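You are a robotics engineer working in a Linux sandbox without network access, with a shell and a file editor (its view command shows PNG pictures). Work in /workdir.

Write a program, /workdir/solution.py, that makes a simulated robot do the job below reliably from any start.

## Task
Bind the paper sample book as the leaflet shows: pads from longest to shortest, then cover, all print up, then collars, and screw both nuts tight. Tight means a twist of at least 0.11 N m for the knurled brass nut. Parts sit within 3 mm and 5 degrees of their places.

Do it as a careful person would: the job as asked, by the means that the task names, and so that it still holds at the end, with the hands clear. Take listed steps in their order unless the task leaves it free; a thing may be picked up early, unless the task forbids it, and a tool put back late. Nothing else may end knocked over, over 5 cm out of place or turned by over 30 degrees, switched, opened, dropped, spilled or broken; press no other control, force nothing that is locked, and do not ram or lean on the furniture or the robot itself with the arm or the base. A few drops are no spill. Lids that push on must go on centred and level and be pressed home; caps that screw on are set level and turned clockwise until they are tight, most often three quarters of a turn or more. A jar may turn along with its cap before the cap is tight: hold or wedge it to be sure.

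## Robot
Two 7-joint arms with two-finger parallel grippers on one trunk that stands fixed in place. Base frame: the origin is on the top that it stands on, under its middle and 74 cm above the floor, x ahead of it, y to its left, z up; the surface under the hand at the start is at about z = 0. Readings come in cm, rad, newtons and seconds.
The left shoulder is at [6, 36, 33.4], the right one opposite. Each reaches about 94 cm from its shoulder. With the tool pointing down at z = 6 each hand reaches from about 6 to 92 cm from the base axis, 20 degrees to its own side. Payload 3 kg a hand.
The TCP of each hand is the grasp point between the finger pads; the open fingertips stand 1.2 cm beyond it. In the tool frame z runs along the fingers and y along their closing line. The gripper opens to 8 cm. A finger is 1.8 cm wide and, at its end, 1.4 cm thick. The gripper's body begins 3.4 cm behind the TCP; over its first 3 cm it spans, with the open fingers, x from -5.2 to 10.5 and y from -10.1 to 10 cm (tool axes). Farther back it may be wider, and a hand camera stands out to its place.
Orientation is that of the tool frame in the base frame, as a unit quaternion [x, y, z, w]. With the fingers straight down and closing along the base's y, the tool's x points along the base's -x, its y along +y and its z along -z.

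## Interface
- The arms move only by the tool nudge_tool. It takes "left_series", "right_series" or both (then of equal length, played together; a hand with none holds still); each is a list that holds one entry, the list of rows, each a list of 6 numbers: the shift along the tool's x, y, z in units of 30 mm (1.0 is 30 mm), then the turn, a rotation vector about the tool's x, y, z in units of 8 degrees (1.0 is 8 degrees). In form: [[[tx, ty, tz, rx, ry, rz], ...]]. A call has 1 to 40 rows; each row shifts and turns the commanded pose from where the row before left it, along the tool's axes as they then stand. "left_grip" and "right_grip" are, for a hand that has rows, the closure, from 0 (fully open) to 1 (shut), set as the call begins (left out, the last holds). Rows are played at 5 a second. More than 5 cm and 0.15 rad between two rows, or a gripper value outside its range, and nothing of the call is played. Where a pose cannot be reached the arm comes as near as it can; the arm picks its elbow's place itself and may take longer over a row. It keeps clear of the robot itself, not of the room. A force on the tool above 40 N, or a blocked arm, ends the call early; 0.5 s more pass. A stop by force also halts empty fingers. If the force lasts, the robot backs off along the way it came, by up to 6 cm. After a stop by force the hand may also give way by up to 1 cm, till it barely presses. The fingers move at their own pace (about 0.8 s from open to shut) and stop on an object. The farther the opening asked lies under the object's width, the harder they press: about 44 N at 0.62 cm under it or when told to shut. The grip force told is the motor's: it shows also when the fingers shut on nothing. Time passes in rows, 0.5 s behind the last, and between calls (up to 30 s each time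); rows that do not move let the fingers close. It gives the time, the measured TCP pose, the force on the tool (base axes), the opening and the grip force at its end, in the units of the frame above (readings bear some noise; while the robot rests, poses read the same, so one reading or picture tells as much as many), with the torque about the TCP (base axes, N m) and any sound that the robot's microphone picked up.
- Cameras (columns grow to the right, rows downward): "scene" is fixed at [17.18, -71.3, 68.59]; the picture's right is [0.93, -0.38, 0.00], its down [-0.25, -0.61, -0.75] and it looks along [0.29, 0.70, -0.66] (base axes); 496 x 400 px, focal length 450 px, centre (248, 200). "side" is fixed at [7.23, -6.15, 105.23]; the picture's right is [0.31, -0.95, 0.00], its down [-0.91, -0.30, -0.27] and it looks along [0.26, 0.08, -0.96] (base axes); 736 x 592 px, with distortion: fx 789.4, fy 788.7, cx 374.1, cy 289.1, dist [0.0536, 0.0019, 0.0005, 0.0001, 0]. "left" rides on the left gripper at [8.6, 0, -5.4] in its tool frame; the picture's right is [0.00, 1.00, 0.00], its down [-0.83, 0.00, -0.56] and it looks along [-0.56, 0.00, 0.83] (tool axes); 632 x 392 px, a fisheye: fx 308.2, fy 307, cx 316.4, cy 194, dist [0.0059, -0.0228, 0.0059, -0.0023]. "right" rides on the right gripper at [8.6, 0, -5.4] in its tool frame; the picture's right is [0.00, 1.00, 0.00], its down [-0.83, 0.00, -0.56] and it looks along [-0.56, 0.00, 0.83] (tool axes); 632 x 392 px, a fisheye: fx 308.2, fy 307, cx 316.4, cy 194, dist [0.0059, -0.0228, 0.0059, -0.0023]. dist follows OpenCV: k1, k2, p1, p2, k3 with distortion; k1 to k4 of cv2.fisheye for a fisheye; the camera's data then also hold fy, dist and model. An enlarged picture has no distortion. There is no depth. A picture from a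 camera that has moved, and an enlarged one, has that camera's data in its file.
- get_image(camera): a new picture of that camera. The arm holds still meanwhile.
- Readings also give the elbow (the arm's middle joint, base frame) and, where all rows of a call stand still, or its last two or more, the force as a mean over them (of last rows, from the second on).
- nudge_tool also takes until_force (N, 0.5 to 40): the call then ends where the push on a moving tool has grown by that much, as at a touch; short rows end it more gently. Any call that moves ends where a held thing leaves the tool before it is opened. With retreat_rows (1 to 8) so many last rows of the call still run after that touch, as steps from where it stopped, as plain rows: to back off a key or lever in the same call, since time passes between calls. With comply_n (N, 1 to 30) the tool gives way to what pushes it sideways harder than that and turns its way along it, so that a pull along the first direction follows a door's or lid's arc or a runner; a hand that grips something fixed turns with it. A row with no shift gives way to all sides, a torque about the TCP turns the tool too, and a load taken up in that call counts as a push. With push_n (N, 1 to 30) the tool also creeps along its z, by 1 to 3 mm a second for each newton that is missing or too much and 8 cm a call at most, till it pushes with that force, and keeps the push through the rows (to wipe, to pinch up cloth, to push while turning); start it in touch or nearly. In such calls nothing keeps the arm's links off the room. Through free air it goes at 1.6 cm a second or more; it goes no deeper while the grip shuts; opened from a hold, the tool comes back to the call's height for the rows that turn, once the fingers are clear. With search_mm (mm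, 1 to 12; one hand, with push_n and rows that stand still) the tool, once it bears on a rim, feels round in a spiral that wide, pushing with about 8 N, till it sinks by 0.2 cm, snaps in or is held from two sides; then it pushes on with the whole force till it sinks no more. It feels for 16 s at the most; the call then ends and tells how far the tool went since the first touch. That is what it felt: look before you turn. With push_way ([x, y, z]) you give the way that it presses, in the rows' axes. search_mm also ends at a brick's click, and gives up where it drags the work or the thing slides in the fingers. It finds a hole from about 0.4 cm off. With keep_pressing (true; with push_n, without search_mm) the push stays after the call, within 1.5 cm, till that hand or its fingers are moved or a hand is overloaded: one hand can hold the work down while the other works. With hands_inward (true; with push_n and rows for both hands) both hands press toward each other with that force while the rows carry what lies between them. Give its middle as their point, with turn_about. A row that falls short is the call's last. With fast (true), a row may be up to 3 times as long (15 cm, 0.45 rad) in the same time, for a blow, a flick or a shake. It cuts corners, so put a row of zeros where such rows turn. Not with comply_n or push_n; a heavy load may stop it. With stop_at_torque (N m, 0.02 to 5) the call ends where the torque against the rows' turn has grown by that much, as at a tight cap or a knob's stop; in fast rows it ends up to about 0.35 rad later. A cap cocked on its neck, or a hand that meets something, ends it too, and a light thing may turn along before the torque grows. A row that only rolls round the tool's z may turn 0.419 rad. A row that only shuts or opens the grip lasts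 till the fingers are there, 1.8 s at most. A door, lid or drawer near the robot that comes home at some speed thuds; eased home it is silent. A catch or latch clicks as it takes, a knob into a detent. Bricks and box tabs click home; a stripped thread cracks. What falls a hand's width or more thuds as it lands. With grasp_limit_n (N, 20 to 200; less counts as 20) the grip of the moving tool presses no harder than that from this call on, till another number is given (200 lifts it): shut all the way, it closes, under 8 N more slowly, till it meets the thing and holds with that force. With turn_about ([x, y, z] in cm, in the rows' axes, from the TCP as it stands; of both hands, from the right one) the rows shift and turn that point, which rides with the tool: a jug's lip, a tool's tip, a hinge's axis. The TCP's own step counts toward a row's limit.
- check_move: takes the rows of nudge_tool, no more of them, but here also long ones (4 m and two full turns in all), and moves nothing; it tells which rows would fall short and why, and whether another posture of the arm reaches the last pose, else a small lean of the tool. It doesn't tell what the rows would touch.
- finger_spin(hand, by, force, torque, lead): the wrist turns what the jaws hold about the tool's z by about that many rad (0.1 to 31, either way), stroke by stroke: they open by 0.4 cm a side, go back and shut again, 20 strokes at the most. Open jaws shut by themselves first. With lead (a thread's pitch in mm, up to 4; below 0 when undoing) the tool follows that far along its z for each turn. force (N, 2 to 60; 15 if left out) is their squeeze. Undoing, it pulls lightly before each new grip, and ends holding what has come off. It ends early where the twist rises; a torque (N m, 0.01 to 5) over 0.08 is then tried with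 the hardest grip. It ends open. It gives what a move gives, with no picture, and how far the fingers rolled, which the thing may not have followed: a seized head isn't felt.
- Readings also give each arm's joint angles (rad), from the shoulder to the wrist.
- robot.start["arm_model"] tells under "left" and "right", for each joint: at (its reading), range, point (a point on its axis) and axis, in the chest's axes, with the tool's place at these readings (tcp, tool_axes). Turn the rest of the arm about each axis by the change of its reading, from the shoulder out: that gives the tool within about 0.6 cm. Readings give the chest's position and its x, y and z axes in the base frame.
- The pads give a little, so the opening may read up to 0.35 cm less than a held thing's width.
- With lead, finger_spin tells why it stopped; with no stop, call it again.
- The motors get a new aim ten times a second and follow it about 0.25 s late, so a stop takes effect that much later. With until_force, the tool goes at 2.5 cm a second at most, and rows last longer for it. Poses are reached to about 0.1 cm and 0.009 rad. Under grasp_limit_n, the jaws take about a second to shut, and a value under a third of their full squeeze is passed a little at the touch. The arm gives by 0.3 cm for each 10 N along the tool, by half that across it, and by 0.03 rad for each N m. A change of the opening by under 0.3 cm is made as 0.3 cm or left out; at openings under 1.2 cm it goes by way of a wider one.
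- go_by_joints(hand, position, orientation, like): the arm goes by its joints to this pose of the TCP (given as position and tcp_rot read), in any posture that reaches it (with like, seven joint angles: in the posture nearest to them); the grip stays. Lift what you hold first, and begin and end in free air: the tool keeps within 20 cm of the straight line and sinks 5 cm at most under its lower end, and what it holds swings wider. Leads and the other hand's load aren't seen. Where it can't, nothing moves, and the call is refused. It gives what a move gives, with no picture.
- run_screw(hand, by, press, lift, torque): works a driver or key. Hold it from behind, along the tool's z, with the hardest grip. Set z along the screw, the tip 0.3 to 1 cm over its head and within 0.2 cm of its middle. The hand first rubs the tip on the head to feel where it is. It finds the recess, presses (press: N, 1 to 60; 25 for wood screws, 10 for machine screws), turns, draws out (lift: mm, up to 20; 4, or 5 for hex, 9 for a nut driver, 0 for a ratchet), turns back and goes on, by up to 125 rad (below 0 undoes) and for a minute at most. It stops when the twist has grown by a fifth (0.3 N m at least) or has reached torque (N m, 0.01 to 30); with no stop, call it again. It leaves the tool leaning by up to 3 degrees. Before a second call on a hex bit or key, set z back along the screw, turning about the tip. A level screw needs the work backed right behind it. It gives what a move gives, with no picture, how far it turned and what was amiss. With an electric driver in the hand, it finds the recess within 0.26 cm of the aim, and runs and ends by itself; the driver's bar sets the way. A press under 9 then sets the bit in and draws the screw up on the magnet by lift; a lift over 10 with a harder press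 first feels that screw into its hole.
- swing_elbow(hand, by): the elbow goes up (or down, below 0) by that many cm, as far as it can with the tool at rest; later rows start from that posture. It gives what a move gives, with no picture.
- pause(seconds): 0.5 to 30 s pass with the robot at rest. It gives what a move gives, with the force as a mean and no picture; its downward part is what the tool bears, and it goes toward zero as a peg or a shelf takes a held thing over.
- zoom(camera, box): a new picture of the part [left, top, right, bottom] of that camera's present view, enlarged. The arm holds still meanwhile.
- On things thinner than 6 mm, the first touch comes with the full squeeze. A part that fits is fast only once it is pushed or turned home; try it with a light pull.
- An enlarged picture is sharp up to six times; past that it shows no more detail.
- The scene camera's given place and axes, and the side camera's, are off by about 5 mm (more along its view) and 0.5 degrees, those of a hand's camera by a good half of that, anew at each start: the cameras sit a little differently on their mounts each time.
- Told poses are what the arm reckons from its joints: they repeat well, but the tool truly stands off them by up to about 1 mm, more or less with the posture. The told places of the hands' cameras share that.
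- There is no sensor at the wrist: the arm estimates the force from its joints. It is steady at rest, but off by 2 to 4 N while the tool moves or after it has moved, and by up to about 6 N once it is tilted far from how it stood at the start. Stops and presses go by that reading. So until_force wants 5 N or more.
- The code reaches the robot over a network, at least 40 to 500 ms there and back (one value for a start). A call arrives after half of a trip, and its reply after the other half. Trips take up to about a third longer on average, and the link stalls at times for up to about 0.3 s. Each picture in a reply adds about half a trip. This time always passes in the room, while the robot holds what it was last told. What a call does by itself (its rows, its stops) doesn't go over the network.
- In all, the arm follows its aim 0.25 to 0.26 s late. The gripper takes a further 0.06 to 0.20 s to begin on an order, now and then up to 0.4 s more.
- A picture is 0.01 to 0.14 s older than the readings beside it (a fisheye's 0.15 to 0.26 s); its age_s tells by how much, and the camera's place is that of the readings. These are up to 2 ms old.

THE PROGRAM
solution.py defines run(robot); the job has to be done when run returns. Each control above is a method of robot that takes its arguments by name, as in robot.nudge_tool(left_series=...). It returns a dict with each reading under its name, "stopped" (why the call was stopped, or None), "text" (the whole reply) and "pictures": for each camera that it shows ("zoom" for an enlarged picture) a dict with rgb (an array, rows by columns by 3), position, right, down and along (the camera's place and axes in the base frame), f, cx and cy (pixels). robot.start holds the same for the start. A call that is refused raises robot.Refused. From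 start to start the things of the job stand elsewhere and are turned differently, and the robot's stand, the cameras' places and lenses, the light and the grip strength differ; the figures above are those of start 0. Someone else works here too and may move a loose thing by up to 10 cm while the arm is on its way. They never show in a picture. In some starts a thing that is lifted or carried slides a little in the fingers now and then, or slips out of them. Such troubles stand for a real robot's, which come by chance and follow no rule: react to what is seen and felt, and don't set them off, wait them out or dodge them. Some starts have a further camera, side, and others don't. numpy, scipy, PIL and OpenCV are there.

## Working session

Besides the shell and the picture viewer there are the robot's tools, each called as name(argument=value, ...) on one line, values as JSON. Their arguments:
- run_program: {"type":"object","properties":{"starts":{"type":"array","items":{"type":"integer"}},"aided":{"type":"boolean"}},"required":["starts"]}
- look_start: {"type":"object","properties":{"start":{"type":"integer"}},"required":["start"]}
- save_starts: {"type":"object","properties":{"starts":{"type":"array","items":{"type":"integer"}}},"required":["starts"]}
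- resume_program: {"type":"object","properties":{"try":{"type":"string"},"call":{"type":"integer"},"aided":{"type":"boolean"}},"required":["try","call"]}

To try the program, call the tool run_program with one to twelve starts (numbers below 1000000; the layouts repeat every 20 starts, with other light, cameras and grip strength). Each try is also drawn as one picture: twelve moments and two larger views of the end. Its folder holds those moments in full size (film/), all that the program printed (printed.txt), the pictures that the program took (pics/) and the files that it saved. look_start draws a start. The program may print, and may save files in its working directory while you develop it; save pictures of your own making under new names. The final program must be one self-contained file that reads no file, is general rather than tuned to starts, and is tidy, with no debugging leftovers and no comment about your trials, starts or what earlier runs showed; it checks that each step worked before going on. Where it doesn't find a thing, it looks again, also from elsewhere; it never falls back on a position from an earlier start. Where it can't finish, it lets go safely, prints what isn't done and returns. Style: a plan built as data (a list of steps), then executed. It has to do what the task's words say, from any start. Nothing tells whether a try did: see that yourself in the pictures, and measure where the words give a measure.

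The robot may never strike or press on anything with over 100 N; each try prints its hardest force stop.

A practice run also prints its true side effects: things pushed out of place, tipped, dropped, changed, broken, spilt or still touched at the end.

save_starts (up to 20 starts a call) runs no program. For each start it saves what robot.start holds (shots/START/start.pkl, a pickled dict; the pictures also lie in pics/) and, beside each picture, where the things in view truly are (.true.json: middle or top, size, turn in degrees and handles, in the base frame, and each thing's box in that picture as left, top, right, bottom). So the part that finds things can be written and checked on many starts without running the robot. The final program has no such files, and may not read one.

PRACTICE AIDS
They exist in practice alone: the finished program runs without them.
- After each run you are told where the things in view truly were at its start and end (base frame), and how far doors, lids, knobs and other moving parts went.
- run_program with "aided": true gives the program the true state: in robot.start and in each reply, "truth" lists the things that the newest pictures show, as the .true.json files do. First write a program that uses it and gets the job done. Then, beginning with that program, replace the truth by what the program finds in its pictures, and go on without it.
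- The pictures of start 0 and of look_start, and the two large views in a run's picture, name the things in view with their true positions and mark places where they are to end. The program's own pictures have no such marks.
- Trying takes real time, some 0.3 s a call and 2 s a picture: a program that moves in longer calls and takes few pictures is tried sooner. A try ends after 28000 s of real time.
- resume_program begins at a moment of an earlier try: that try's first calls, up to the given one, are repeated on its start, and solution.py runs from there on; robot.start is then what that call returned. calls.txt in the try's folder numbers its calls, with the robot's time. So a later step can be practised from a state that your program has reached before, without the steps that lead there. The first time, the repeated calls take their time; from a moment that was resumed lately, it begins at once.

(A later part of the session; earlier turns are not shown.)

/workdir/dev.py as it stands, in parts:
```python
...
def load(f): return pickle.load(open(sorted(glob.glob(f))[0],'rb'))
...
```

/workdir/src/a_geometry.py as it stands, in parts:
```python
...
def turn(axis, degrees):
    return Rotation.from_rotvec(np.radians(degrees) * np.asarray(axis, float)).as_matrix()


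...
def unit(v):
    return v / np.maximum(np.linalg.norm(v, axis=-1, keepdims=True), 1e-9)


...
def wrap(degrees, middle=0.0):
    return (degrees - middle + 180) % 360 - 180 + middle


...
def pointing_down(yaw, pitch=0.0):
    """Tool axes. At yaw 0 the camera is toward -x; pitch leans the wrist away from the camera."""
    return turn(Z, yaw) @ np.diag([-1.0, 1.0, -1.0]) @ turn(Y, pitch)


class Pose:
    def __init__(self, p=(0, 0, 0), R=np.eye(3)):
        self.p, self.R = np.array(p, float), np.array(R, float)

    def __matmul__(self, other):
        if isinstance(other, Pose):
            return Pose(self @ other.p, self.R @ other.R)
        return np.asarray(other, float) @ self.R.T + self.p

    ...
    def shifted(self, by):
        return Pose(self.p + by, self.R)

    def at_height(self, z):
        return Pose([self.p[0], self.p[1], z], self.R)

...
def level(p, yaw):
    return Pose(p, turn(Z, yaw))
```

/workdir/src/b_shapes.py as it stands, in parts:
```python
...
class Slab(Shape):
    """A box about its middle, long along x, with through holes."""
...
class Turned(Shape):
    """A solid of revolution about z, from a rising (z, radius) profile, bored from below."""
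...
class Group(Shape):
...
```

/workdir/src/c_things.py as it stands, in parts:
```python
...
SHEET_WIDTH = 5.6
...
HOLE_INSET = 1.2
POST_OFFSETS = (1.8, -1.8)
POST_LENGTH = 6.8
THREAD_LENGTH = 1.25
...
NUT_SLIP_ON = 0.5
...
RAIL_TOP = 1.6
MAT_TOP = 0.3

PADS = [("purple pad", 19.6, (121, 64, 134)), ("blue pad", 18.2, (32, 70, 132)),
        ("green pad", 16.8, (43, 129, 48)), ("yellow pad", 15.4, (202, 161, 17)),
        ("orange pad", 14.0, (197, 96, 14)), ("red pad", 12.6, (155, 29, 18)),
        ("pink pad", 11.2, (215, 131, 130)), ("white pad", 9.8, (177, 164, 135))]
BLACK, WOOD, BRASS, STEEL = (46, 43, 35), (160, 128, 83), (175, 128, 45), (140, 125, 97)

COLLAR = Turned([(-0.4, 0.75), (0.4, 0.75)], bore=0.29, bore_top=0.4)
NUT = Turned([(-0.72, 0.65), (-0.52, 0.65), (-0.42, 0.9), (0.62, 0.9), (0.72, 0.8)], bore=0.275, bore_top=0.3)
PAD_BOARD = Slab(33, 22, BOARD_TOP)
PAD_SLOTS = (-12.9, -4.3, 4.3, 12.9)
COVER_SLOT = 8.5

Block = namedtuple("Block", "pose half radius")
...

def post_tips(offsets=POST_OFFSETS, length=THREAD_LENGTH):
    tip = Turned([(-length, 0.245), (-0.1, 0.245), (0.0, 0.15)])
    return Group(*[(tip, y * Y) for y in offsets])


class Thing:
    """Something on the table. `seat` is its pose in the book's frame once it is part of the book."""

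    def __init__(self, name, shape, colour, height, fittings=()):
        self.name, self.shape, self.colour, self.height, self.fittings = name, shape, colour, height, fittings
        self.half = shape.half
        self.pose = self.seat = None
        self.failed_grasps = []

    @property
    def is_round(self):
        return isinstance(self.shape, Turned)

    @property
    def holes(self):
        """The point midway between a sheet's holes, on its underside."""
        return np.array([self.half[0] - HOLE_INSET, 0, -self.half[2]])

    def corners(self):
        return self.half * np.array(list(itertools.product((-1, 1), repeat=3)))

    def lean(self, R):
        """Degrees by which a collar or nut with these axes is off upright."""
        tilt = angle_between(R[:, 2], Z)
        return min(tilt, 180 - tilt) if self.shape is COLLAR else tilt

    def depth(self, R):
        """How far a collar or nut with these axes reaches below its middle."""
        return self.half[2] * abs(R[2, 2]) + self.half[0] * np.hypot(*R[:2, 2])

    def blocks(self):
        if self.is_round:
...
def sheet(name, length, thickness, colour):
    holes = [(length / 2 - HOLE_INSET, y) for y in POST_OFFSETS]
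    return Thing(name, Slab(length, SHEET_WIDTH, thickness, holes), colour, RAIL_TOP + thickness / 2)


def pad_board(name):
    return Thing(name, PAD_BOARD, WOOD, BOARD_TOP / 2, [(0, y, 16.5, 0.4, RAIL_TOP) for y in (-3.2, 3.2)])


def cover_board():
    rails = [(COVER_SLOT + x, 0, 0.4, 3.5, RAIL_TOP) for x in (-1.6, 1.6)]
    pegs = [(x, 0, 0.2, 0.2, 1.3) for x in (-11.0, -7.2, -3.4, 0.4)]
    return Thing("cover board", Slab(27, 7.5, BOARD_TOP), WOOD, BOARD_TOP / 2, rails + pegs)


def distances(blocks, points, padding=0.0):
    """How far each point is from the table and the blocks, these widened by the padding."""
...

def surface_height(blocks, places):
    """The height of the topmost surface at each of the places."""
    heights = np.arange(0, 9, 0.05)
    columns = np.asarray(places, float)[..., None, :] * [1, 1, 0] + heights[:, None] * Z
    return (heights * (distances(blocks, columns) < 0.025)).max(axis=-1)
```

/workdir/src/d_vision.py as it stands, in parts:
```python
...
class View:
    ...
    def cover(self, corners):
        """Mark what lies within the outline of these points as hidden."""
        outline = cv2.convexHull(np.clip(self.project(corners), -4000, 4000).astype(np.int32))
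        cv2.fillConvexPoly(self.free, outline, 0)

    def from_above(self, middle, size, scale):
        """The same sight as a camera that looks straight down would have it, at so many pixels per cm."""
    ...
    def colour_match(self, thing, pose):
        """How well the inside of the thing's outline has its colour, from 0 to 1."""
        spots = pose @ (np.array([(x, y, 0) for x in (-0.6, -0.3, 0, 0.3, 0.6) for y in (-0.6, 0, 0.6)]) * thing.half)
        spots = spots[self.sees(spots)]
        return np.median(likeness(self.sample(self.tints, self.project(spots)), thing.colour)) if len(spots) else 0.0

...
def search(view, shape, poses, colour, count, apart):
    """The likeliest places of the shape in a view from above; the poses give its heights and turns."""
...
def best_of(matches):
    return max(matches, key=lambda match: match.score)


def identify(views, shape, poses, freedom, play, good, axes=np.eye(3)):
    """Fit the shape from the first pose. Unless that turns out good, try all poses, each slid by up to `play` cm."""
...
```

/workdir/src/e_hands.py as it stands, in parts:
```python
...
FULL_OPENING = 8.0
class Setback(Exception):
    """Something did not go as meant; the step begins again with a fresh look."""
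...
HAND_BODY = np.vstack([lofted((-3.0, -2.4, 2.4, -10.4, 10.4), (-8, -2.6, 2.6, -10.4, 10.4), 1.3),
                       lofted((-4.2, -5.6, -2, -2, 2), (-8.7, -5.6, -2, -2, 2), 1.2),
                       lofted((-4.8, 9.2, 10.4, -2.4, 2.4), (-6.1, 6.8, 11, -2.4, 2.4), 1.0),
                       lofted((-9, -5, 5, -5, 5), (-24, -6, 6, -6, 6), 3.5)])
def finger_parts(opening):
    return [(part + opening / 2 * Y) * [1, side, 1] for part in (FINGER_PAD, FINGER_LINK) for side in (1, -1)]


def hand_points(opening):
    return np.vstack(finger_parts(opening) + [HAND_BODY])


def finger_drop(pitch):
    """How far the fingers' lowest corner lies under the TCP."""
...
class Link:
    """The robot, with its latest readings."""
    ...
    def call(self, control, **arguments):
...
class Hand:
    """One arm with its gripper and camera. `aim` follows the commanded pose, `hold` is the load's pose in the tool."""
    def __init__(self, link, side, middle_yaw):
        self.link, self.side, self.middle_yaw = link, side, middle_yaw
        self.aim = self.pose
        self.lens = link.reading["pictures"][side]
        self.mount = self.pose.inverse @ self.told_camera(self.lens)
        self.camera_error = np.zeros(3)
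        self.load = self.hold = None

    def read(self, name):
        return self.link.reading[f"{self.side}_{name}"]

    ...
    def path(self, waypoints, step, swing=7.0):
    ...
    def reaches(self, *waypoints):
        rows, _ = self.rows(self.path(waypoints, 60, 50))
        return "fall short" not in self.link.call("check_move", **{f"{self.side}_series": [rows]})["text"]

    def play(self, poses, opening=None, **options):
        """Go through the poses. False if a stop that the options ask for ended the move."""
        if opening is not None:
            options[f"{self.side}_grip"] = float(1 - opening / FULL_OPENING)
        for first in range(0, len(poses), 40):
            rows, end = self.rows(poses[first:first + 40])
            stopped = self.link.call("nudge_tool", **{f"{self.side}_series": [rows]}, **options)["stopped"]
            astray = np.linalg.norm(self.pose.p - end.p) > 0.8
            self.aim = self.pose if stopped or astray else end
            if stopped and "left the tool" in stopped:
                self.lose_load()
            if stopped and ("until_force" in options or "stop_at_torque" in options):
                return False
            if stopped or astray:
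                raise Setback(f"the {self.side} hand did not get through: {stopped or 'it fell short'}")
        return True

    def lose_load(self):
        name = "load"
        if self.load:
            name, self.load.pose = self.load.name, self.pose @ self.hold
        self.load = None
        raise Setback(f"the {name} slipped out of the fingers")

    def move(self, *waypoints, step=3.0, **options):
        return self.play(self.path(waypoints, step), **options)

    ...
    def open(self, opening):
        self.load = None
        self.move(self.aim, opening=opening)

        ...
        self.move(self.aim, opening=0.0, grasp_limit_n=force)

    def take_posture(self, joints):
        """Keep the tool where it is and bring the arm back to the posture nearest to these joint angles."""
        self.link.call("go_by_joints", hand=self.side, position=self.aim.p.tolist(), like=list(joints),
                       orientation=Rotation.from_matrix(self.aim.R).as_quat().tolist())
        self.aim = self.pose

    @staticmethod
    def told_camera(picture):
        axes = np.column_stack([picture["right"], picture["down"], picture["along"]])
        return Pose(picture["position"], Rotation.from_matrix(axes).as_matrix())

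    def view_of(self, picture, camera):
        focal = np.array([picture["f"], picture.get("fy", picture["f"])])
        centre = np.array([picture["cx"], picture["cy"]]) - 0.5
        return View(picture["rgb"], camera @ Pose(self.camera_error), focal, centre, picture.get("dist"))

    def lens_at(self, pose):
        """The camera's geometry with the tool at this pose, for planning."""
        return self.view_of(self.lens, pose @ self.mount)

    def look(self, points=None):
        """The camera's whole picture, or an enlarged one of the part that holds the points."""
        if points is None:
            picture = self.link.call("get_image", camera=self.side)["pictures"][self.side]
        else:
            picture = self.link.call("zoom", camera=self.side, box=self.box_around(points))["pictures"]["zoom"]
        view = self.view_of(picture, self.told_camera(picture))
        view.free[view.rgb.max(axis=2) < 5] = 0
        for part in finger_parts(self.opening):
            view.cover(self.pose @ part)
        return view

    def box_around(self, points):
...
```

View /workdir/v/m.png

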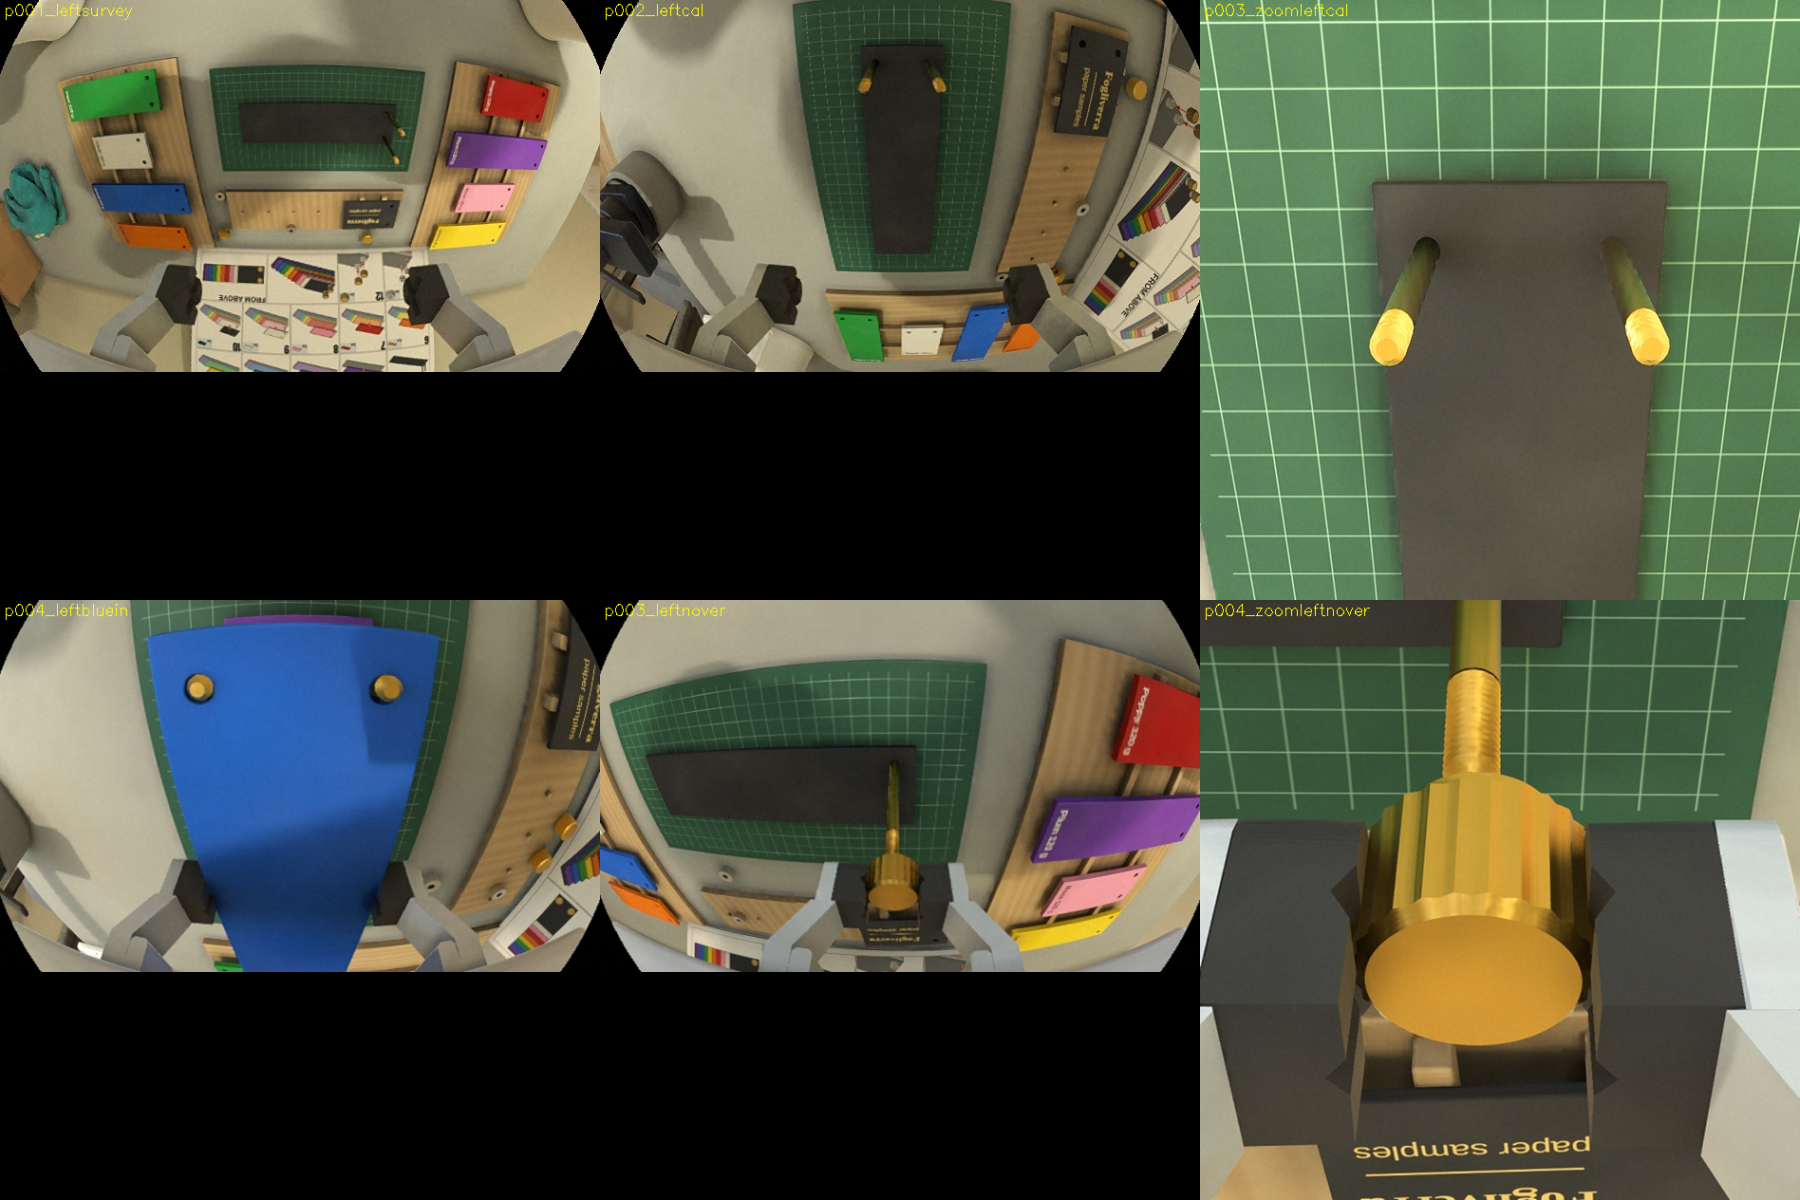

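```bash
cd /workdir && sed -n '/^def truth/,/^def run/p' runs/018_start0/solution.py; sed -n '/^def truth/,/^def run/p' runs/017_start0/solution.py | head -5; sed -n '/^def run/,$p' runs/017_start0/solution.py; grep -h "stopped" runs/01[78]_start0/log.txt | cut -c1-300 | head; cat runs/017_start0/printed.txt | head; python3 - <<'E'
import json
for s in range(20):
    T={}
    for c in ('side','scene','left','right'):
        try: d=json.load(open(f'/workdir/shots/{s}/pics/000_{c}.true.json'))
        except: continue
        for t in d['things']: T[(t['name'],tuple(t['centre']))]=t
    o=[]
    for (n,c),t in T.items():
        if any(k in n for k in ('back','collar','nut','cover','board')): o.append('%s%s%s'%(''.join(w[0] for w in n.split()),list(c[:2]) if 'board' in n or 'cover' in n else list(c), int(t['yaw']) if 'board' in n or 'cover' in n else ('T%d'%t['tilt'] if t['tilt'] else '')))
    print(s,' '.join(sorted(o)).replace(', ',','))
E
```

```text
def truth(b,n,cam='left'):
    r=b.r.get_image(camera=cam); b.keep(r['pictures'][cam],n[:4]); t=[t for t in r['truth'] if n in t['name']]; log('truth',[(x['centre'],x['yaw']) for x in t]); return t
def thread(b,L,zs,name):
    p=b.cmd['left'][0].copy()
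    for d in [(0,0),(0,0.15),(0,-0.15),(0.15,0),(-0.15,0),(.15,.15),(-.15,.15),(.15,-.15),(-.15,-.15)]:
        q=p+[*d,0]; b.move('left',q,L)
        b.move('left',q-[0,0,0.85],L,step=0.08,until_force=5)
        if not b.last['stopped']: break
        b.move('left',q,L)
    log('took',d)
    b.img('left',name+'in')
    q=q-[0,0,1.35]; b.move('left',q,L,step=0.2,until_force=6)
    b.path('left',[q+[0,0.13*np.sin(k*np.pi/4),-0.018*k] for k in range(1,29)],L)
    q[2]=zs+1.4
    b.move('left',q,L,step=0.3,until_force=8)
    b.grip('left',0.1)
    q[2]=12; b.move('left',q,L)
def run(robot):
def truth(b,n):
    r=b.r.get_image(camera='side'); t=[t for t in r['truth'] if n in t['name']]; log('truth',[(x['centre'],x['yaw']) for x in t]); return t
def run(robot):
def run(robot):
    b=B(robot); T=robot.start['truth']
    g=lambda n:[t for t in T if n in t['name']]
    bk=g('back')[0]
    zs=0.7
    b.move('right',[45,-48,45],down(0))
    for name in ['purple','blue','green','yellow','orange','red','pink','white','front cover']:
        t=g(name)[0]; P=np.array(t['centre']); ln,_,th=t['size']; zb=1.6
        pitch=25 if name=='purple' else 0
        Rg=down(t['yaw'],pitch)
        log('=====',name)
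        if name in('red',):
            b.move('left',[40,30,33],down(0)); b.move('left',[45,48,45],down(0))
            b.move('right',[38,-10,25],down(45))
            off=-5.0
            b.move('right',[32,5,20],down(90))
            while not pick(b,'right',P+[0,off,0],2.5,down(90)): pass
            b.move('right',[P[0],15,12],down(90))
            P=np.array(g('blue')[0]['centre'])
            b.move('right',P+[0,off,10],down(90))
            b.move('right',P+[0,off,2.5],down(90))
            b.move('right',[P[0],P[1]+off,2.55],down(90),step=0.4,until_force=8)
            b.grip('right',0.15)
            b.move('right',P+[0,off,12],down(90))
            b.move('right',[42,-35,25],down(45))
            b.move('right',[45,-48,45],down(0))
            b.move('left',[38,20,25],down(-45))
        b.move('left',[min(P[0],40),P[1]*0.6,13],Rg)
        gz=zb-(0.35 if th>0.4 else 0.2)+1.2+(0.15 if pitch else 0)
        while True:
            G=pick(b,'left',P+[0,1.0 if name not in('front cover','white') else 0,0],gz,Rg,back=-8 if pitch else 0)
            if G: break
            b.move('left',[P[0],P[1]*0.6,13],Rg,grip=0)
            t=truth(b,name)[0]; P=np.array(t['centre']); Rg=down(t['yaw'],pitch)
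        a=np.radians(t['yaw']+180)
        H=P+(ln/2-1.2)*np.array([np.cos(a),np.sin(a),0]); H[2]=zb
        off=G[1].T@(H-G[0]); off[1]=0
        c=np.array(bk['centre']); a=np.radians(bk['yaw']+180); tip=c+8.8*np.array([np.cos(a),np.sin(a),0]); tip[2]=7.9
        L=down(bk['yaw'],pitch)
        b.move('left',[min(P[0],38),b.cmd['left'][0][1],11],L)
        b.move('left',tip-L@off+[0,0,1.5],L)
        b.move('left',tip-L@off,L)
        settle(b,'left',tip,L,off=off)
        q=b.cmd['left'][0]-[0,0,1.35]
        b.move('left',q,L,step=0.2,until_force=6)
        im=b.img('left',name+'in')
        b.path('left',[q+[0,0.13*np.sin(k*np.pi/4),-0.018*k] for k in range(1,33)]+[q-[0,0,0.7]],L)
        im=b.img('left',name+'seam')
        p=q.copy(); p[2]=zs+1.2+0.2+(0.3 if pitch else 0)
        b.move('left',p,L,step=0.4,until_force=8)
        if b.last['stopped']: return
        b.grip('left',0.1)
        p[2]=12
        b.move('left',p,L)
        r=robot.get_image(camera='left'); b.keep(r['pictures']['left'],name+'done')
        bk=([t for t in r['truth'] if 'back' in t['name']]+[bk])[0]; log(bk)
        zs+=th
    b.move('left',[35,5,14],down(0))
move left [29.48  7.08  7.41] err [-0.027  0.026  0.853] [-0.0014 -0.0014  0.0028] stopped in row 5 (left hand): the force on the tool changed by as much as was asked; the commanded pose now lies on the row's line, as far along as the tool got t 235.1 [-1.049, -0.225, 2.091, 2.768, 0.654, 0.323, -1.
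move left [29.48  7.08  5.7 ] err [ 0.063 -0.134  1.38 ] [0.0028 0.     0.0014] stopped in row 2 (left hand): the force on the tool changed by as much as was asked; the commanded pose now lies on the row's line, as far along as the tool got t 243.5 [-1.155, -0.276, 2.22, 2.742, 0.77, 0.318, -1.234] 
move left [29.52  7.02  7.95] err [-0.03  0.05  0.33] [-0.0014  0.0014  0.0014] stopped in row 9 (left hand): the force on the tool changed by as much as was asked; the commanded pose now lies on the row's line, as far along as the tool got t 236.8 [-1.051, -0.229, 2.093, 2.766, 0.654, 0.325, -1.148
move left [29.52  7.17  7.95] err [-0.02  0.03  0.32] [-0.0028 -0.      0.0014] stopped in row 9 (left hand): the force on the tool changed by as much as was asked; the commanded pose now lies on the row's line, as far along as the tool got t 240.8 [-1.049, -0.223, 2.087, 2.77, 0.653, 0.321, -1.148]
move left [29.52  6.87  7.95] err [-0.02 -0.1   0.28] [-0.0014  0.0014  0.0014] stopped in row 8 (left hand): the force on the tool changed by as much as was asked; the commanded pose now lies on the row's line, as far along as the tool got t 244.6 [-1.056, -0.234, 2.103, 2.759, 0.661, 0.328, -1.15]
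move left [29.67  7.02  7.95] err [0.   0.1  0.25] [ 0.0057 -0.0028  0.    ] stopped in row 10 (left hand): the force on the tool changed by as much as was asked; the commanded pose now lies on the row's line, as far along as the tool got t 248.8 [-1.068, -0.229, 2.103, 2.761, 0.667, 0.33, -1.164] [
move left [29.37  7.02  7.95] err [ 0.07 -0.01  0.23] [0.0028 0.0057 0.    ] stopped in row 10 (left hand): the force on the tool changed by as much as was asked; the commanded pose now lies on the row's line, as far along as the tool got t 253.1 [-1.054, -0.234, 2.098, 2.763, 0.656, 0.332, -1.145] 
move left [29.67  7.17  7.95] err [-0.11 -0.06  0.27] [-0.0028 -0.0057  0.    ] stopped in row 9 (left hand): the force on the tool changed by as much as was asked; the commanded pose now lies on the row's line, as far along as the tool got t 257.0 [-1.065, -0.225, 2.107, 2.768, 0.67, 0.316, -1.162]
move left [29.37  7.17  7.95] err [0.12 0.02 0.13] [0.0014 0.0014 0.    ] stopped in row 11 (left hand): the force on the tool changed by as much as was asked; the commanded pose now lies on the row's line, as far along as the tool got t 261.7 [-1.065, -0.232, 2.107, 2.766, 0.668, 0.325, -1.159] [0.
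move left [29.67  6.87  7.95] err [-0.04  0.03  0.16] [-0.      0.0028 -0.0028] stopped in row 11 (left hand): the force on the tool changed by as much as was asked; the commanded pose now lies on the row's line, as far along as the tool got t 266.0 [-1.072, -0.241, 2.117, 2.756, 0.674, 0.33, -1.159
0 bbwp[29.5,2.0]-90 fc[45.5,11.7]-86 kbn[49.3,-2.6,1.5] kbn[49.9,1.1,1.5] lpb[36.5,30.5]-90 sc[39.5,-5.0,0.4] sc[46.7,-6.5,1.2]
1 bbwp[29.5,2.0]-90 cb[44.0,2.0]-90 fc[44.0,10.5]-90 kbn[38.8,-6.1,0.7] kbn[49.9,-13.2,0.7] sc[40.5,0.5,1.2] sc[49.3,14.6,0.4]
2 bbwp[29.5,2.0]-90 fc[45.3,10.7]-93 kbn[42.0,2.9,1.5] kbn[48.1,-3.8,1.5] rpb[36.5,-26.5]-90 sc[40.1,-5.1,0.7]T90 sc[42.8,-8.5,1.2]
3 bbwp[29.5,2.0]-90 fc[44.0,10.5]-90 kbn[38.3,-3.2,0.7] kbn[49.0,-4.4,0.7] lpb[36.5,30.5]-90 sc[39.7,2.6,0.7]T90 sc[49.0,-12.7,0.4]
4 bbwp[29.5,-3.0]-90 fc[44.0,5.5]-90 kbn[41.3,-11.5,1.5] kbn[49.3,-17.0,0.7] rpb[36.5,-31.5]-90 sc[39.2,-7.0,0.4] sc[41.9,12.3,0.4]
5 bbwp[29.8,-4.4]-87 cb[44.4,-2.4]-93 fc[44.8,6.0]-93 kbn[40.8,-17.9,0.7] kbn[47.9,-17.6,0.7] sc[41.1,-5.0,1.2] sc[46.9,-9.3,1.2]
6 bbwp[29.5,7.0]-90 cb[44.0,7.0]-90 fc[44.0,15.5]-90 kbn[38.9,2.9,0.7] kbn[49.5,19.5,0.7] sc[39.2,-7.9,0.4] sc[49.5,13.6,0.4]
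7 bbwp[29.5,2.0]-90 fc[44.0,10.5]-90 kbn[39.0,-12.5,0.7] kbn[47.3,-10.5,1.5] lpb[36.5,30.5]-90 sc[40.4,-4.1,1.2] sc[49.8,-2.1,0.4]
8 bbwp[29.5,2.0]-90 fc[44.0,10.5]-90 kbn[38.9,-11.8,0.7] kbn[39.2,0.2,0.7] lpb[36.5,30.5]-90 sc[47.1,-10.8,1.2] sc[49.6,7.9,0.4]
9 bbwp[29.5,2.0]-90 fc[45.2,10.3]-90 kbn[39.6,1.5,0.7] kbn[48.5,-2.0,1.5] rpb[36.5,-26.5]-90 sc[38.4,-11.1,0.4] sc[46.6,-5.4,1.2]
10 bbwp[29.5,2.0]-90 fc[44.0,10.5]-90 kbn[48.9,-13.0,0.9]T90 kbn[49.8,10.9,0.7] lpb[36.5,30.5]-90 sc[41.1,-12.5,0.4] sc[47.3,-1.8,1.2]
11 bbwp[29.5,-3.0]-90 fc[44.0,5.5]-90 kbn[39.3,-6.1,0.7] kbn[49.6,6.4,0.7] rpb[36.5,-31.5]-90 sc[45.4,-8.5,1.2] sc[49.9,-16.9,0.4]
12 bbwp[29.5,2.0]-90 fc[44.0,10.5]-90 kbn[38.9,-6.5,0.7] kbn[49.3,2.7,0.9]T90 rpb[36.5,-26.5]-90 sc[43.8,17.0,0.4] sc[49.7,16.1,0.4]
13 bbwp[29.5,2.0]-90 fc[44.0,10.5]-90 kbn[38.2,1.1,0.7] kbn[45.1,-13.1,0.7] lpb[36.5,30.5]-90 sc[39.5,-3.6,0.4] sc[49.6,-6.6,0.4]
14 bbwp[29.5,2.0]-90 fc[44.0,10.5]-90 kbn[39.2,-6.2,0.7] kbn[49.1,-6.2,0.7] lpb[36.5,30.5]-90 sc[39.7,-0.2,0.8]T47 sc[49.5,2.8,0.4]
15 bbwp[29.5,2.0]-90 fc[44.8,10.9]-88 kbn[45.2,-13.2,0.7] kbn[48.6,1.4,1.5] lpb[35.6,29.3]-89 sc[39.5,-2.8,0.4] sc[39.6,-6.1,0.4]
16 bbwp[30.2,-4.8]-88 fc[45.6,6.4]-93 kbn[48.5,-5.8,1.5] kbn[49.7,-18.2,0.7] rpb[36.5,-31.5]-90 sc[38.5,-4.6,0.4] sc[46.1,-9.1,1.2]
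17 bbwp[29.5,2.0]-90 cb[44.0,2.0]-90 fc[44.0,10.5]-90 kbn[40.4,3.7,1.5] kbn[49.4,15.8,0.7] sc[38.4,-13.1,0.4] sc[42.0,-12.1,0.8]T48
18 bbwp[29.5,-3.0]-90 fc[44.0,5.5]-90 kbn[46.2,-15.1,1.5] kbn[48.8,-2.4,0.7] lpb[36.2,26.1]-90 sc[39.6,-5.6,0.8]T41 sc[41.7,-1.7,1.2]
19 bbwp[29.5,-3.0]-90 fc[44.0,5.5]-90 kbn[38.4,-11.2,0.9]T90 kbn[49.2,-17.7,0.7] lpb[36.6,23.7]-90 sc[39.5,-4.0,0.4] sc[49.4,-1.9,0.4]
```

```bash
cd /workdir && python3 - <<'E'
import re
p='src/c_things.py'; s=open(p).read()
s=s.replace('''BLACK, WOOD, BRASS, STEEL = (46, 43, 35), (160, 128, 83), (175, 128, 45), (140, 125, 97)
''','''BLACK, WHITE, GREEN = (46, 43, 35), (190, 180, 155), (42, 67, 45)
WOOD, BRASS, STEEL = (160, 128, 83), (175, 128, 45), (140, 125, 97)
''')
s=s.replace('''MAT_TOP = 0.3
''','''MAT_TOP = 0.3
TIP_HEIGHT = 7.5
LEAFLET_SLOPE = 63
''')
s=s.replace('''PAD_SLOTS = (-12.9, -4.3, 4.3, 12.9)
''','''MIDDLE_SLOTS = (-4.3, 4.3)
''')
a=s.index('def post_tips'); b=s.index('class Thing')
s=s[:a]+'''def post_tip(length):
    return Turned([(-length, 0.245), (-0.1, 0.245), (0.0, 0.15)])


'''+s[b:]
s=s.replace('''    """Something on the table. `seat` is its pose in the book's frame once it is part of the book."""
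''','''    """Something on the table. `seat` is its place in the book's frame, and it is `bound` once it sits there."""
''')
s=s.replace('''        self.failed_grasps = []
''','''        self.bound = False
        self.tried_grasps = []
''')
a=s.index('    @property\n    def holes'); b=s.index('    def lean')
s=s[:a]+'''    @property
    def mouth(self):
        """Where a post enters from below; for a sheet, the point midway between its holes."""
        return np.array([0 if self.is_round else self.half[0] - HOLE_INSET, 0, -self.half[2]])

    @property
    def corners(self):
        return self.half * np.array(list(itertools.product((-1, 1), repeat=3)))

    @cached_property
    def grid(self):
        """Points all over its top and its underside."""
        return np.array(list(itertools.product(*[np.linspace(-h, h, int(2.8 * h) + 2) for h in self.half])))

'''+s[b:]
a=s.index('def surface_height')
s=s[:a]+'''def surface_heights(blocks, places):
    """The height of the topmost surface at each of the places."""
    heights = np.zeros(len(places))
    for pose, half, _ in blocks:
        top, normal = pose @ (half[2] * Z), pose.R[:, 2]
        spots = places + np.outer((top - places) @ normal / normal[2], Z)
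        inside = (np.abs((spots - top) @ pose.R[:, :2]) < half[:2]).all(axis=1)
        heights = np.maximum(heights, spots[:, 2] * inside)
    return heights


'''
open(p,'w').write(s)
p='src/e_hands.py'; s=open(p).read()
s=s.replace('''        self.camera_error = np.zeros(3)
        self.load = self.hold = None
''','''        self.camera_error, self.calibrated = np.zeros(3), False
        self.load = self.hold = self.posture = None
''')
s=s.replace('''            if stopped and "left the tool" in stopped:
                self.lose_load()
''','''            if self.load and (self.opening < 0.35 or "left the tool" in (stopped or "")):
                self.lose_load()
''')
a=s.index('    def lose_load'); b=s.index('    def move')
s=s[:a]+'''    def lose_load(self):
        thing, last_seen, self.load = self.load, self.pose @ self.hold, None
        thing.pose = level(last_seen.p, last_seen.yaw).at_height(thing.height)
        raise Setback(f"the {thing.name} slipped out of the fingers")

'''+s[b:]
a=s.index('    def take_posture'); b=s.index('    @staticmethod\n    def told_camera')
s=s[:a]+'''    def keep_posture(self):
        """Called at one and the same pose each time: undoes any drift of the elbow since the first call."""
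        joints = np.array(self.read("joint angles"))
        if self.posture is None:
            self.posture = joints
        elif np.abs(joints - self.posture).max() > 0.2:
            self.link.call("go_by_joints", hand=self.side, position=self.aim.p.tolist(), like=self.posture.tolist(),
                           orientation=Rotation.from_matrix(self.aim.R).as_quat().tolist())
            self.aim = self.pose

'''+s[b:]
s=s.replace('''        for part in finger_parts(self.opening):
            view.cover(self.pose @ part)
        return view
''','''        return self.masked(view, self.pose)

    def masked(self, view, pose):
        for part in finger_parts(self.opening):
            view.cover(pose @ part)
        return view
''')
s=s.replace('''        return self.view_of(self.lens, pose @ self.mount)
''','''        return self.masked(self.view_of(self.lens, pose @ self.mount), pose)
''')
s=s.replace('''def hand_points(opening):
    return np.vstack(finger_parts(opening) + [HAND_BODY])


''','')
open(p,'w').write(s)
E
cat > src/f_bench.py <<'E'
# ------------------------------------------------------------------------------------- bench

SURVEY_POSE = Pose((24, 0, 30), pointing_down(0))
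PARKING = {"left": Pose((45, 48, 45), pointing_down(0)), "right": Pose((45, -48, 45), pointing_down(0))}
TABLE_MIDDLE, TABLE_SIZE = np.array([36, 0, 1.5]), (54, 104)
AISLE_X = 36
APPROACH = 3.5

FIXED = 1e-3
LOOSE = (1, 1, 1, 12, 12, 6)
LYING_FLAT = (1, 1, FIXED, FIXED, FIXED, 4)


class Bench:
    """What is where on the table, how to get about among it, and how to find it."""

    def __init__(self, robot):
        link = Link(robot)
        self.left, self.right = Hand(link, "left", middle_yaw=-80), Hand(link, "right", middle_yaw=95)
        self.back_board = Thing("back board", Slab(20, SHEET_WIDTH, 0.4), BLACK, MAT_TOP + 0.2)
        self.sheets = [sheet(name, length, 0.6, colour) for name, length, colour in PADS]
        self.sheets.append(sheet("cover", 8.4, 0.3, BLACK))
        self.collars = [Thing("collar", COLLAR, STEEL, COLLAR.half[2]) for _ in POST_OFFSETS]
        self.nuts = [Thing("nut", NUT, BRASS, NUT.half[2]) for _ in POST_OFFSETS]
        self.mat = Thing("mat", Slab(27, 15, MAT_TOP), GREEN, MAT_TOP / 2)
        self.pad_boards, self.cover_board = [pad_board(), pad_board()], cover_board()
        self.leaflet = Thing("leaflet", Slab(42, 29.7, 0.05), WHITE, 0)
        self.supports = [self.mat, *self.pad_boards, self.cover_board]
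        self.things = [*self.supports, self.leaflet, self.back_board, *self.sheets, *self.collars, *self.nuts]
        self.book = self.overview = self.map = None
        self.mirages = []
        self.back_board.bound = True
        top = -POST_LENGTH - 2 * self.back_board.half[2]
        for layer in (self.back_board, *self.sheets):
            layer.seat = Pose(top * Z - layer.mouth)
            top += 2 * layer.half[2]
        for y, collar, nut in zip(POST_OFFSETS, self.collars, self.nuts):
            collar.seat, nut.seat = Pose((0, y, top) - collar.mouth), Pose((0, y, -NUT_SLIP_ON) - nut.mouth)

    def set_book(self, pose):
        self.book = pose
        for thing in self.things:
            if thing.bound:
                thing.pose = pose @ thing.seat

    # Getting about

    def blocks(self, *ignored):
        ignored += (self.left.load, self.right.load)
        blocks = [block for thing in self.things if thing.pose and thing not in ignored for block in thing.blocks()]
        posts = POST_OFFSETS if self.book else ()
        return blocks + [Block(self.book @ Pose(y * Y), np.array([0.25, 0.25, 0]), 0.25) for y in posts]

    def has_room(self, tool, opening, thing=None, padding=0.3):
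        """Whether the hand fits in at this pose, its fingers on either side of the thing."""
        blocks = self.blocks(thing)
        return (distances(blocks, tool @ np.vstack(finger_parts(opening)), padding).min() > 0.07
                and distances(blocks, tool @ HAND_BODY, 0.3).min() > 0.05)

    @staticmethod
    def in_aisle(pose, height):
        return Pose((AISLE_X, pose.p[1], height), pose.R)

    def can_reach(self, hand, tool):
        return hand.reaches(self.in_aisle(tool, max(tool.p[2], 10)), tool.shifted(APPROACH * Z), tool)

    def routes(self, start, goal):
        """Ways from one pose to another, short and low ones first."""
        routes = [[goal]]
        for height in (6, 8, 10, 12, 15, 20, 32):
            if height >= min(start.p[2], goal.p[2]):
                up, down = (pose.at_height(max(height, pose.p[2])) for pose in (start, goal))
                out, back = self.in_aisle(start, height), self.in_aisle(goal, height)
                routes += [[*via, goal] for via in ([up, down], [out, down], [up, back], [out, back],
                                                    [up, out, back, down])]
        return sorted(routes, key=lambda route: max(pose.p[2] for pose in route) + sum(
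            np.linalg.norm(b.p - a.p) for a, b in zip([start, *route], route)))

    def travel(self, hand, goal, opening=None):
        """Take the hand, with its load, to the goal by a way that is clear."""
        points = [HAND_BODY, *finger_parts(hand.opening), *finger_parts(opening or hand.opening)]
        points = np.vstack(points + ([hand.hold @ hand.load.grid] if hand.load else []))
        blocks = self.blocks()

        def clearance(poses):
            return distances(blocks, np.array([pose @ points for pose in poses]), 0.3).min()

        needed = min(1.0, clearance([hand.aim, goal]) - 0.1)
        clear = (route for route in self.routes(hand.aim, goal) if clearance(hand.path(route, 1.5)) >= needed)
        for route in itertools.islice(clear, 10):
            if hand.reaches(*route):
                with_pauses = [pose for corner in route for pose in (corner, corner)]
                hand.move(*with_pauses, step=2.5 if hand.load else 4.0, opening=opening)
                return
        raise Setback(f"the {hand.side} hand has no clear way")

    def park(self, hand):
        if np.linalg.norm(hand.aim.p - PARKING[hand.side].p) > 2:
            self.travel(hand, PARKING[hand.side])
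            hand.keep_posture()

    def stand_over(self, hand, point, spot, yaw):
        """Bring the hand to where the point lies at this spot of the tool's frame, or as nearly as it can."""
        for pitch, rise, swing in itertools.product((0, 25, -15), (0, 4), (0, -20, 20, -60, -100)):
            R = pointing_down(yaw + swing, pitch)
            tool = Pose(point - R @ spot + rise * Z, R)
            if self.has_room(tool.shifted(-Z), FULL_OPENING, padding=1) and hand.reaches(self.in_aisle(tool, 15), tool):
                self.travel(hand, tool)
                return
        raise Setback(f"the {hand.side} hand cannot get a view")

    # Finding the large things

    def survey(self):
        """Look over the whole table from above, and locate the boards and the book."""
        self.park(self.right)
        self.travel(self.left, SURVEY_POSE, opening=1.5)
        self.left.keep_posture()
        self.overview = self.left.look()
        self.map = self.overview.from_above(TABLE_MIDDLE, TABLE_SIZE, 5)
        for support in self.supports:
            support.pose = self.spot(support)
        self.find_leaflet()
        self.find_book()

    def spot(self, thing):
        """The pose of a flat thing in the overview: where it last was or, failing that, anywhere."""
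        def merit(match):
            return match.score + 0.3 * self.overview.colour_match(thing, match.pose)

        matches = [fit([self.overview], thing.shape, thing.pose, LYING_FLAT, 0.6)] if thing.pose else []
        if not matches or merit(matches[0]) < 0.7:
            turns = [level((*self.overview.camera.p[:2], thing.height), yaw) for yaw in range(0, 180, 3)]
            twins = [other.pose.p for other in self.things if other.shape is thing.shape and other is not thing
                     and other.pose]
            matches += [fit([self.overview], thing.shape, start.pose, LYING_FLAT, 0.6)
                        for start in search(self.map, thing.shape, turns, thing.colour, count=3, apart=12)
                        if all(np.linalg.norm(start.pose.p - twin) > 15 for twin in twins)]
        best = max(matches, key=merit)
        if merit(best) < 0.3:
            raise Setback(f"the {thing.name} is not to be seen")
        if thing.pose and abs(wrap(best.pose.yaw - thing.pose.yaw)) > 90:
            return end_for_end(best.pose)
        return best.pose

    def find_leaflet(self):
        """The leaflet leans back from the far side of the table; its foot gives it away."""
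        if self.leaflet.pose is None:
            foot, slope = Slab(42, 3, 0.05), turn(X, LEAFLET_SLOPE)
            far_side = TABLE_MIDDLE + TABLE_SIZE[0] / 3 * X
            turns = [Pose(far_side, turn(Z, yaw) @ slope).at_height(1.5 * slope[2, 1]) for yaw in range(-110, -69, 2)]
            feet = search(self.map, foot, turns, WHITE, count=4, apart=1.5)
            starts = [match.pose @ Pose((self.leaflet.half[1] - 1.5) * Y) for match in feet]
        else:
            starts = [self.leaflet.pose]
        self.leaflet.pose = best_of(fit([self.overview], self.leaflet.shape, start, LYING_FLAT, 1.0)
                                    for start in starts).pose

    def find_book(self):
        if self.book and self.match_posts(self.left, self.book, play=0.8).score > 0.55:
            return
        top = [layer for layer in (self.back_board, *self.sheets) if layer.bound][-1]
        outline = self.spot(top)
        guesses = [(pose @ top.seat.inverse).at_height(TIP_HEIGHT) for pose in (outline, end_for_end(outline))]
        match = best_of(self.match_posts(self.left, guess, play=2.0) for guess in guesses)
        if match.score < 0.4:
            raise Setback("the posts are not to be seen")
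        self.set_book(match.pose)

    def posts_in_sight(self):
        """What shows of the posts' upper ends just now."""
        return Group(*[(NUT, nut.seat.p) if nut.bound else (post_tip(0.9 if collar.bound else THREAD_LENGTH), y * Y)
                       for y, collar, nut in zip(POST_OFFSETS, self.collars, self.nuts)])

    def match_posts(self, hand, guess, play, depth=0.0):
        """Find the posts within `play` cm of the guess and within `depth` cm along the line of sight."""
        shape = self.posts_in_sight()
        view = hand.look(guess @ box_corners(shape.half + play / 2))
        if hand.load:
            view.cover(hand.pose @ hand.hold @ hand.load.corners)
        ray = unit(guess.p - view.camera.p)
        poses = [guess] + [level(guess.p + d * ray, guess.yaw + swing)
                           for d in np.arange(-depth, depth + 0.1, 0.25) for swing in (0, -3, 3, -7, 7)]
        return identify([view], shape, poses, (0.5, 0.5, depth + FIXED, FIXED, FIXED, 3), play, good=0.75)

    def locate_posts(self, hand):
        match = self.match_posts(hand, self.book, play=1.5, depth=0.25)
        if match.score < 0.5 or abs(match.pose.p[2] - TIP_HEIGHT) > 0.4:
            raise Setback("the posts are not where they were")
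        self.set_book(match.pose)

    def calibrate(self, hand):
        """Seen from three sides, the posts show how the hand's camera is shifted on its mount."""
        facing = self.book.yaw - (180 if hand is self.left else 0)
        rows, offsets, yaws = [], [], []
        for swing in (60, 0, -60):
            self.stand_over(hand, self.book.p, (3.5, 0, 4), facing + swing)
            match = self.match_posts(hand, self.book, play=2.0, depth=1.0)
            if match.score < 0.55:
                raise Setback("the posts are not where they were")
            rows.append(np.hstack([(hand.pose @ hand.mount).R, -np.eye(3)[:, :2]]))
            offsets.append(TIP_HEIGHT * Z - match.pose.p)
            yaws.append(match.pose.yaw)
        rows, offsets = np.vstack(rows), np.concatenate(offsets)
        solution = np.linalg.lstsq(rows, offsets, rcond=None)[0]
        if np.abs(rows @ solution - offsets).max() > 0.15:
            raise Setback("the views of the posts disagree")
        hand.camera_error, hand.calibrated = hand.camera_error + solution[:3], True
        self.set_book(level((*solution[3:], TIP_HEIGHT), yaws[1]))

    # Finding the loose parts

    def refine(self, thing, views, poses, play):
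        """Fit a loose part in any attitude; if it may as well be lying flat on what is under it, take it so."""
        free = identify(views, thing.shape, poses, LOOSE, play, good=0.75)
        ground = surface_heights(self.blocks(thing), free.pose @ (thing.grid * (0.3 if thing.is_round else 0.8))).max()
        eye, middle = views[0].camera.p, free.pose.p
        resting = eye + (middle - eye) * (ground + thing.half[2] - eye[2]) / (middle[2] - eye[2])
        flat = fit(views, thing.shape, level(resting, free.pose.yaw), LYING_FLAT, 0.25)
        return flat if flat.score > free.score - 0.05 else free

    def find_sheet(self, thing):
        """Spot the sheet in the overview, then enlarge it to tell its ends apart and see how it lies."""
        outline = self.spot(thing)
        view = self.left.look(outline @ (thing.corners * 1.15))
        match = best_of(self.refine(thing, [view], leanings(pose), play=1.5) for pose in (outline, end_for_end(outline)))
        if match.score < 0.45:
            raise Setback(f"the {thing.name} is not to be made out")
        thing.pose = match.pose

    def stretches(self, near):
        """The parts of the table to sweep for small things, each from above and aslant, nearest first."""
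        middle = self.cover_board.pose.p * (1, 1, 0) + 0.7 * Z
        looks = [(middle + (x, y, 0), spot, delay) for x in (0, -17) for y in (-9, 9, -27, 27)
                 for spot, delay in (((1, 0, 16), 0), ((-5, 0, 9), 7))]
        return [look[:2] for look in sorted(looks, key=lambda look: np.linalg.norm(look[0] - near) + look[2])]

    def sweep_for(self, parts, near, stretches):
        """Search for collars and nuts, stretch by stretch, until each has a convincing place."""
        kinds = {part.shape: part for part in parts}
        taken = [other.pose.p for other in self.collars + self.nuts if other.pose and other not in parts]
        sightings, found = [], {}
        for middle, spot in self.stretches(near)[:stretches]:
            self.stand_over(self.left, middle, spot, 0)
            for tile in (middle - 4.5 * Y, middle + 4.5 * Y):
                view = self.left.look(tile + box_corners((8.5, 5.5, 0)))
                patch = view.from_above(tile, (20, 12), 18)
                for shape, kind in kinds.items():
                    for start in search(patch, shape, attitudes(shape, tile), kind.colour, count=4, apart=1.3):
                        match = fit([view], shape, start.pose, (0.3, 0.3, 0.3, 10, 10, 10), 0.2)
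                        doubt = 0.12 * sum(np.linalg.norm(match.pose.p - p) < 1.2 for p in self.mirages)
                        sightings.append((shape, Match(match.pose, match.score - doubt)))
            found = share_out(parts, sightings, taken)
            if len(found) == len(parts) and min(match.score for match in found.values()) > 0.66:
                break
        for part in parts:
            part.pose = found[part].pose if part in found else None

    def find_small_part(self, part):
        """Take two close views of a collar or nut; where it is not, search for it and try again."""
        for _ in range(4):
            near = (part.pose or self.cover_board.pose).p
            if part.pose:
                views = []
                for spot in ((-2, -2, 7), (1, 4, 6)):
                    self.stand_over(self.left, near, spot, 0)
                    views.append(self.left.look(near + box_corners((1.5, 1.5, 1))))
                match = self.refine(part, views, [part.pose, *attitudes(part.shape, near, thorough=True)], play=1.2)
                if match.score > 0.62:
                    part.pose = match.pose
                    return
                self.mirages.append(near)
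            self.sweep_for([part], near, stretches=16)
        raise Setback(f"a {part.name} is not to be found")


def end_for_end(pose):
    return pose @ Pose(R=turn(Z, 180))


def leanings(pose):
    """The pose of a sheet, and ways in which it might instead lie propped on something."""
    return [pose] + [pose @ Pose(R=turn(axis, angle)) for axis in (X, Y) for angle in (-30, -12, 12, 30)]


def attitudes(shape, point, thorough=False):
    """Ways in which a collar or nut may lie at this point."""
    tilts = (25, 47, 68, 90) if thorough else (47, 90) if shape is COLLAR else (90,)
    turns = [np.eye(3)] + ([turn(Y, 180)] if shape is NUT else [])
    turns += [turn(Z, yaw) @ turn(Y, tilt) for tilt in tilts
              for yaw in range(0, 180 if shape is COLLAR and tilt == 90 else 360, 20)]
    return [Pose(point, R) for R in turns]


def share_out(parts, sightings, taken):
    """Give each part the best sighting of its shape that is not at a place already taken."""
    found, taken = {}, list(taken)
    for shape, match in sorted(sightings, key=lambda sighting: -sighting[1].score):
        wanting = [part for part in parts if part.shape is shape and part not in found]
        if wanting and match.score > 0.45 and all(np.linalg.norm(match.pose.p - p) > 1.4 for p in taken):
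            found[wanting[0]] = match
            taken.append(match.pose.p)
    return found


E
python3 - <<'E'
p='/workdir/src/c_things.py'; s=open(p).read()
s=s.replace("return self.half * np.array(list(itertools.product((-1, 1), repeat=3)))","return box_corners(self.half)")
s=s.replace('''def pad_board(name):
    return Thing(name, PAD_BOARD''','''def pad_board():
    return Thing("pad board", PAD_BOARD''')
open(p,'w').write(s)
p='/workdir/src/a_geometry.py'; s=open(p).read()
s=s.replace('''class Pose:''','''def box_corners(half):
    return np.array(list(itertools.product((-1, 1), repeat=3))) * half


class Pose:''')
open(p,'w').write(s)
E
```

```text
(no output)
```

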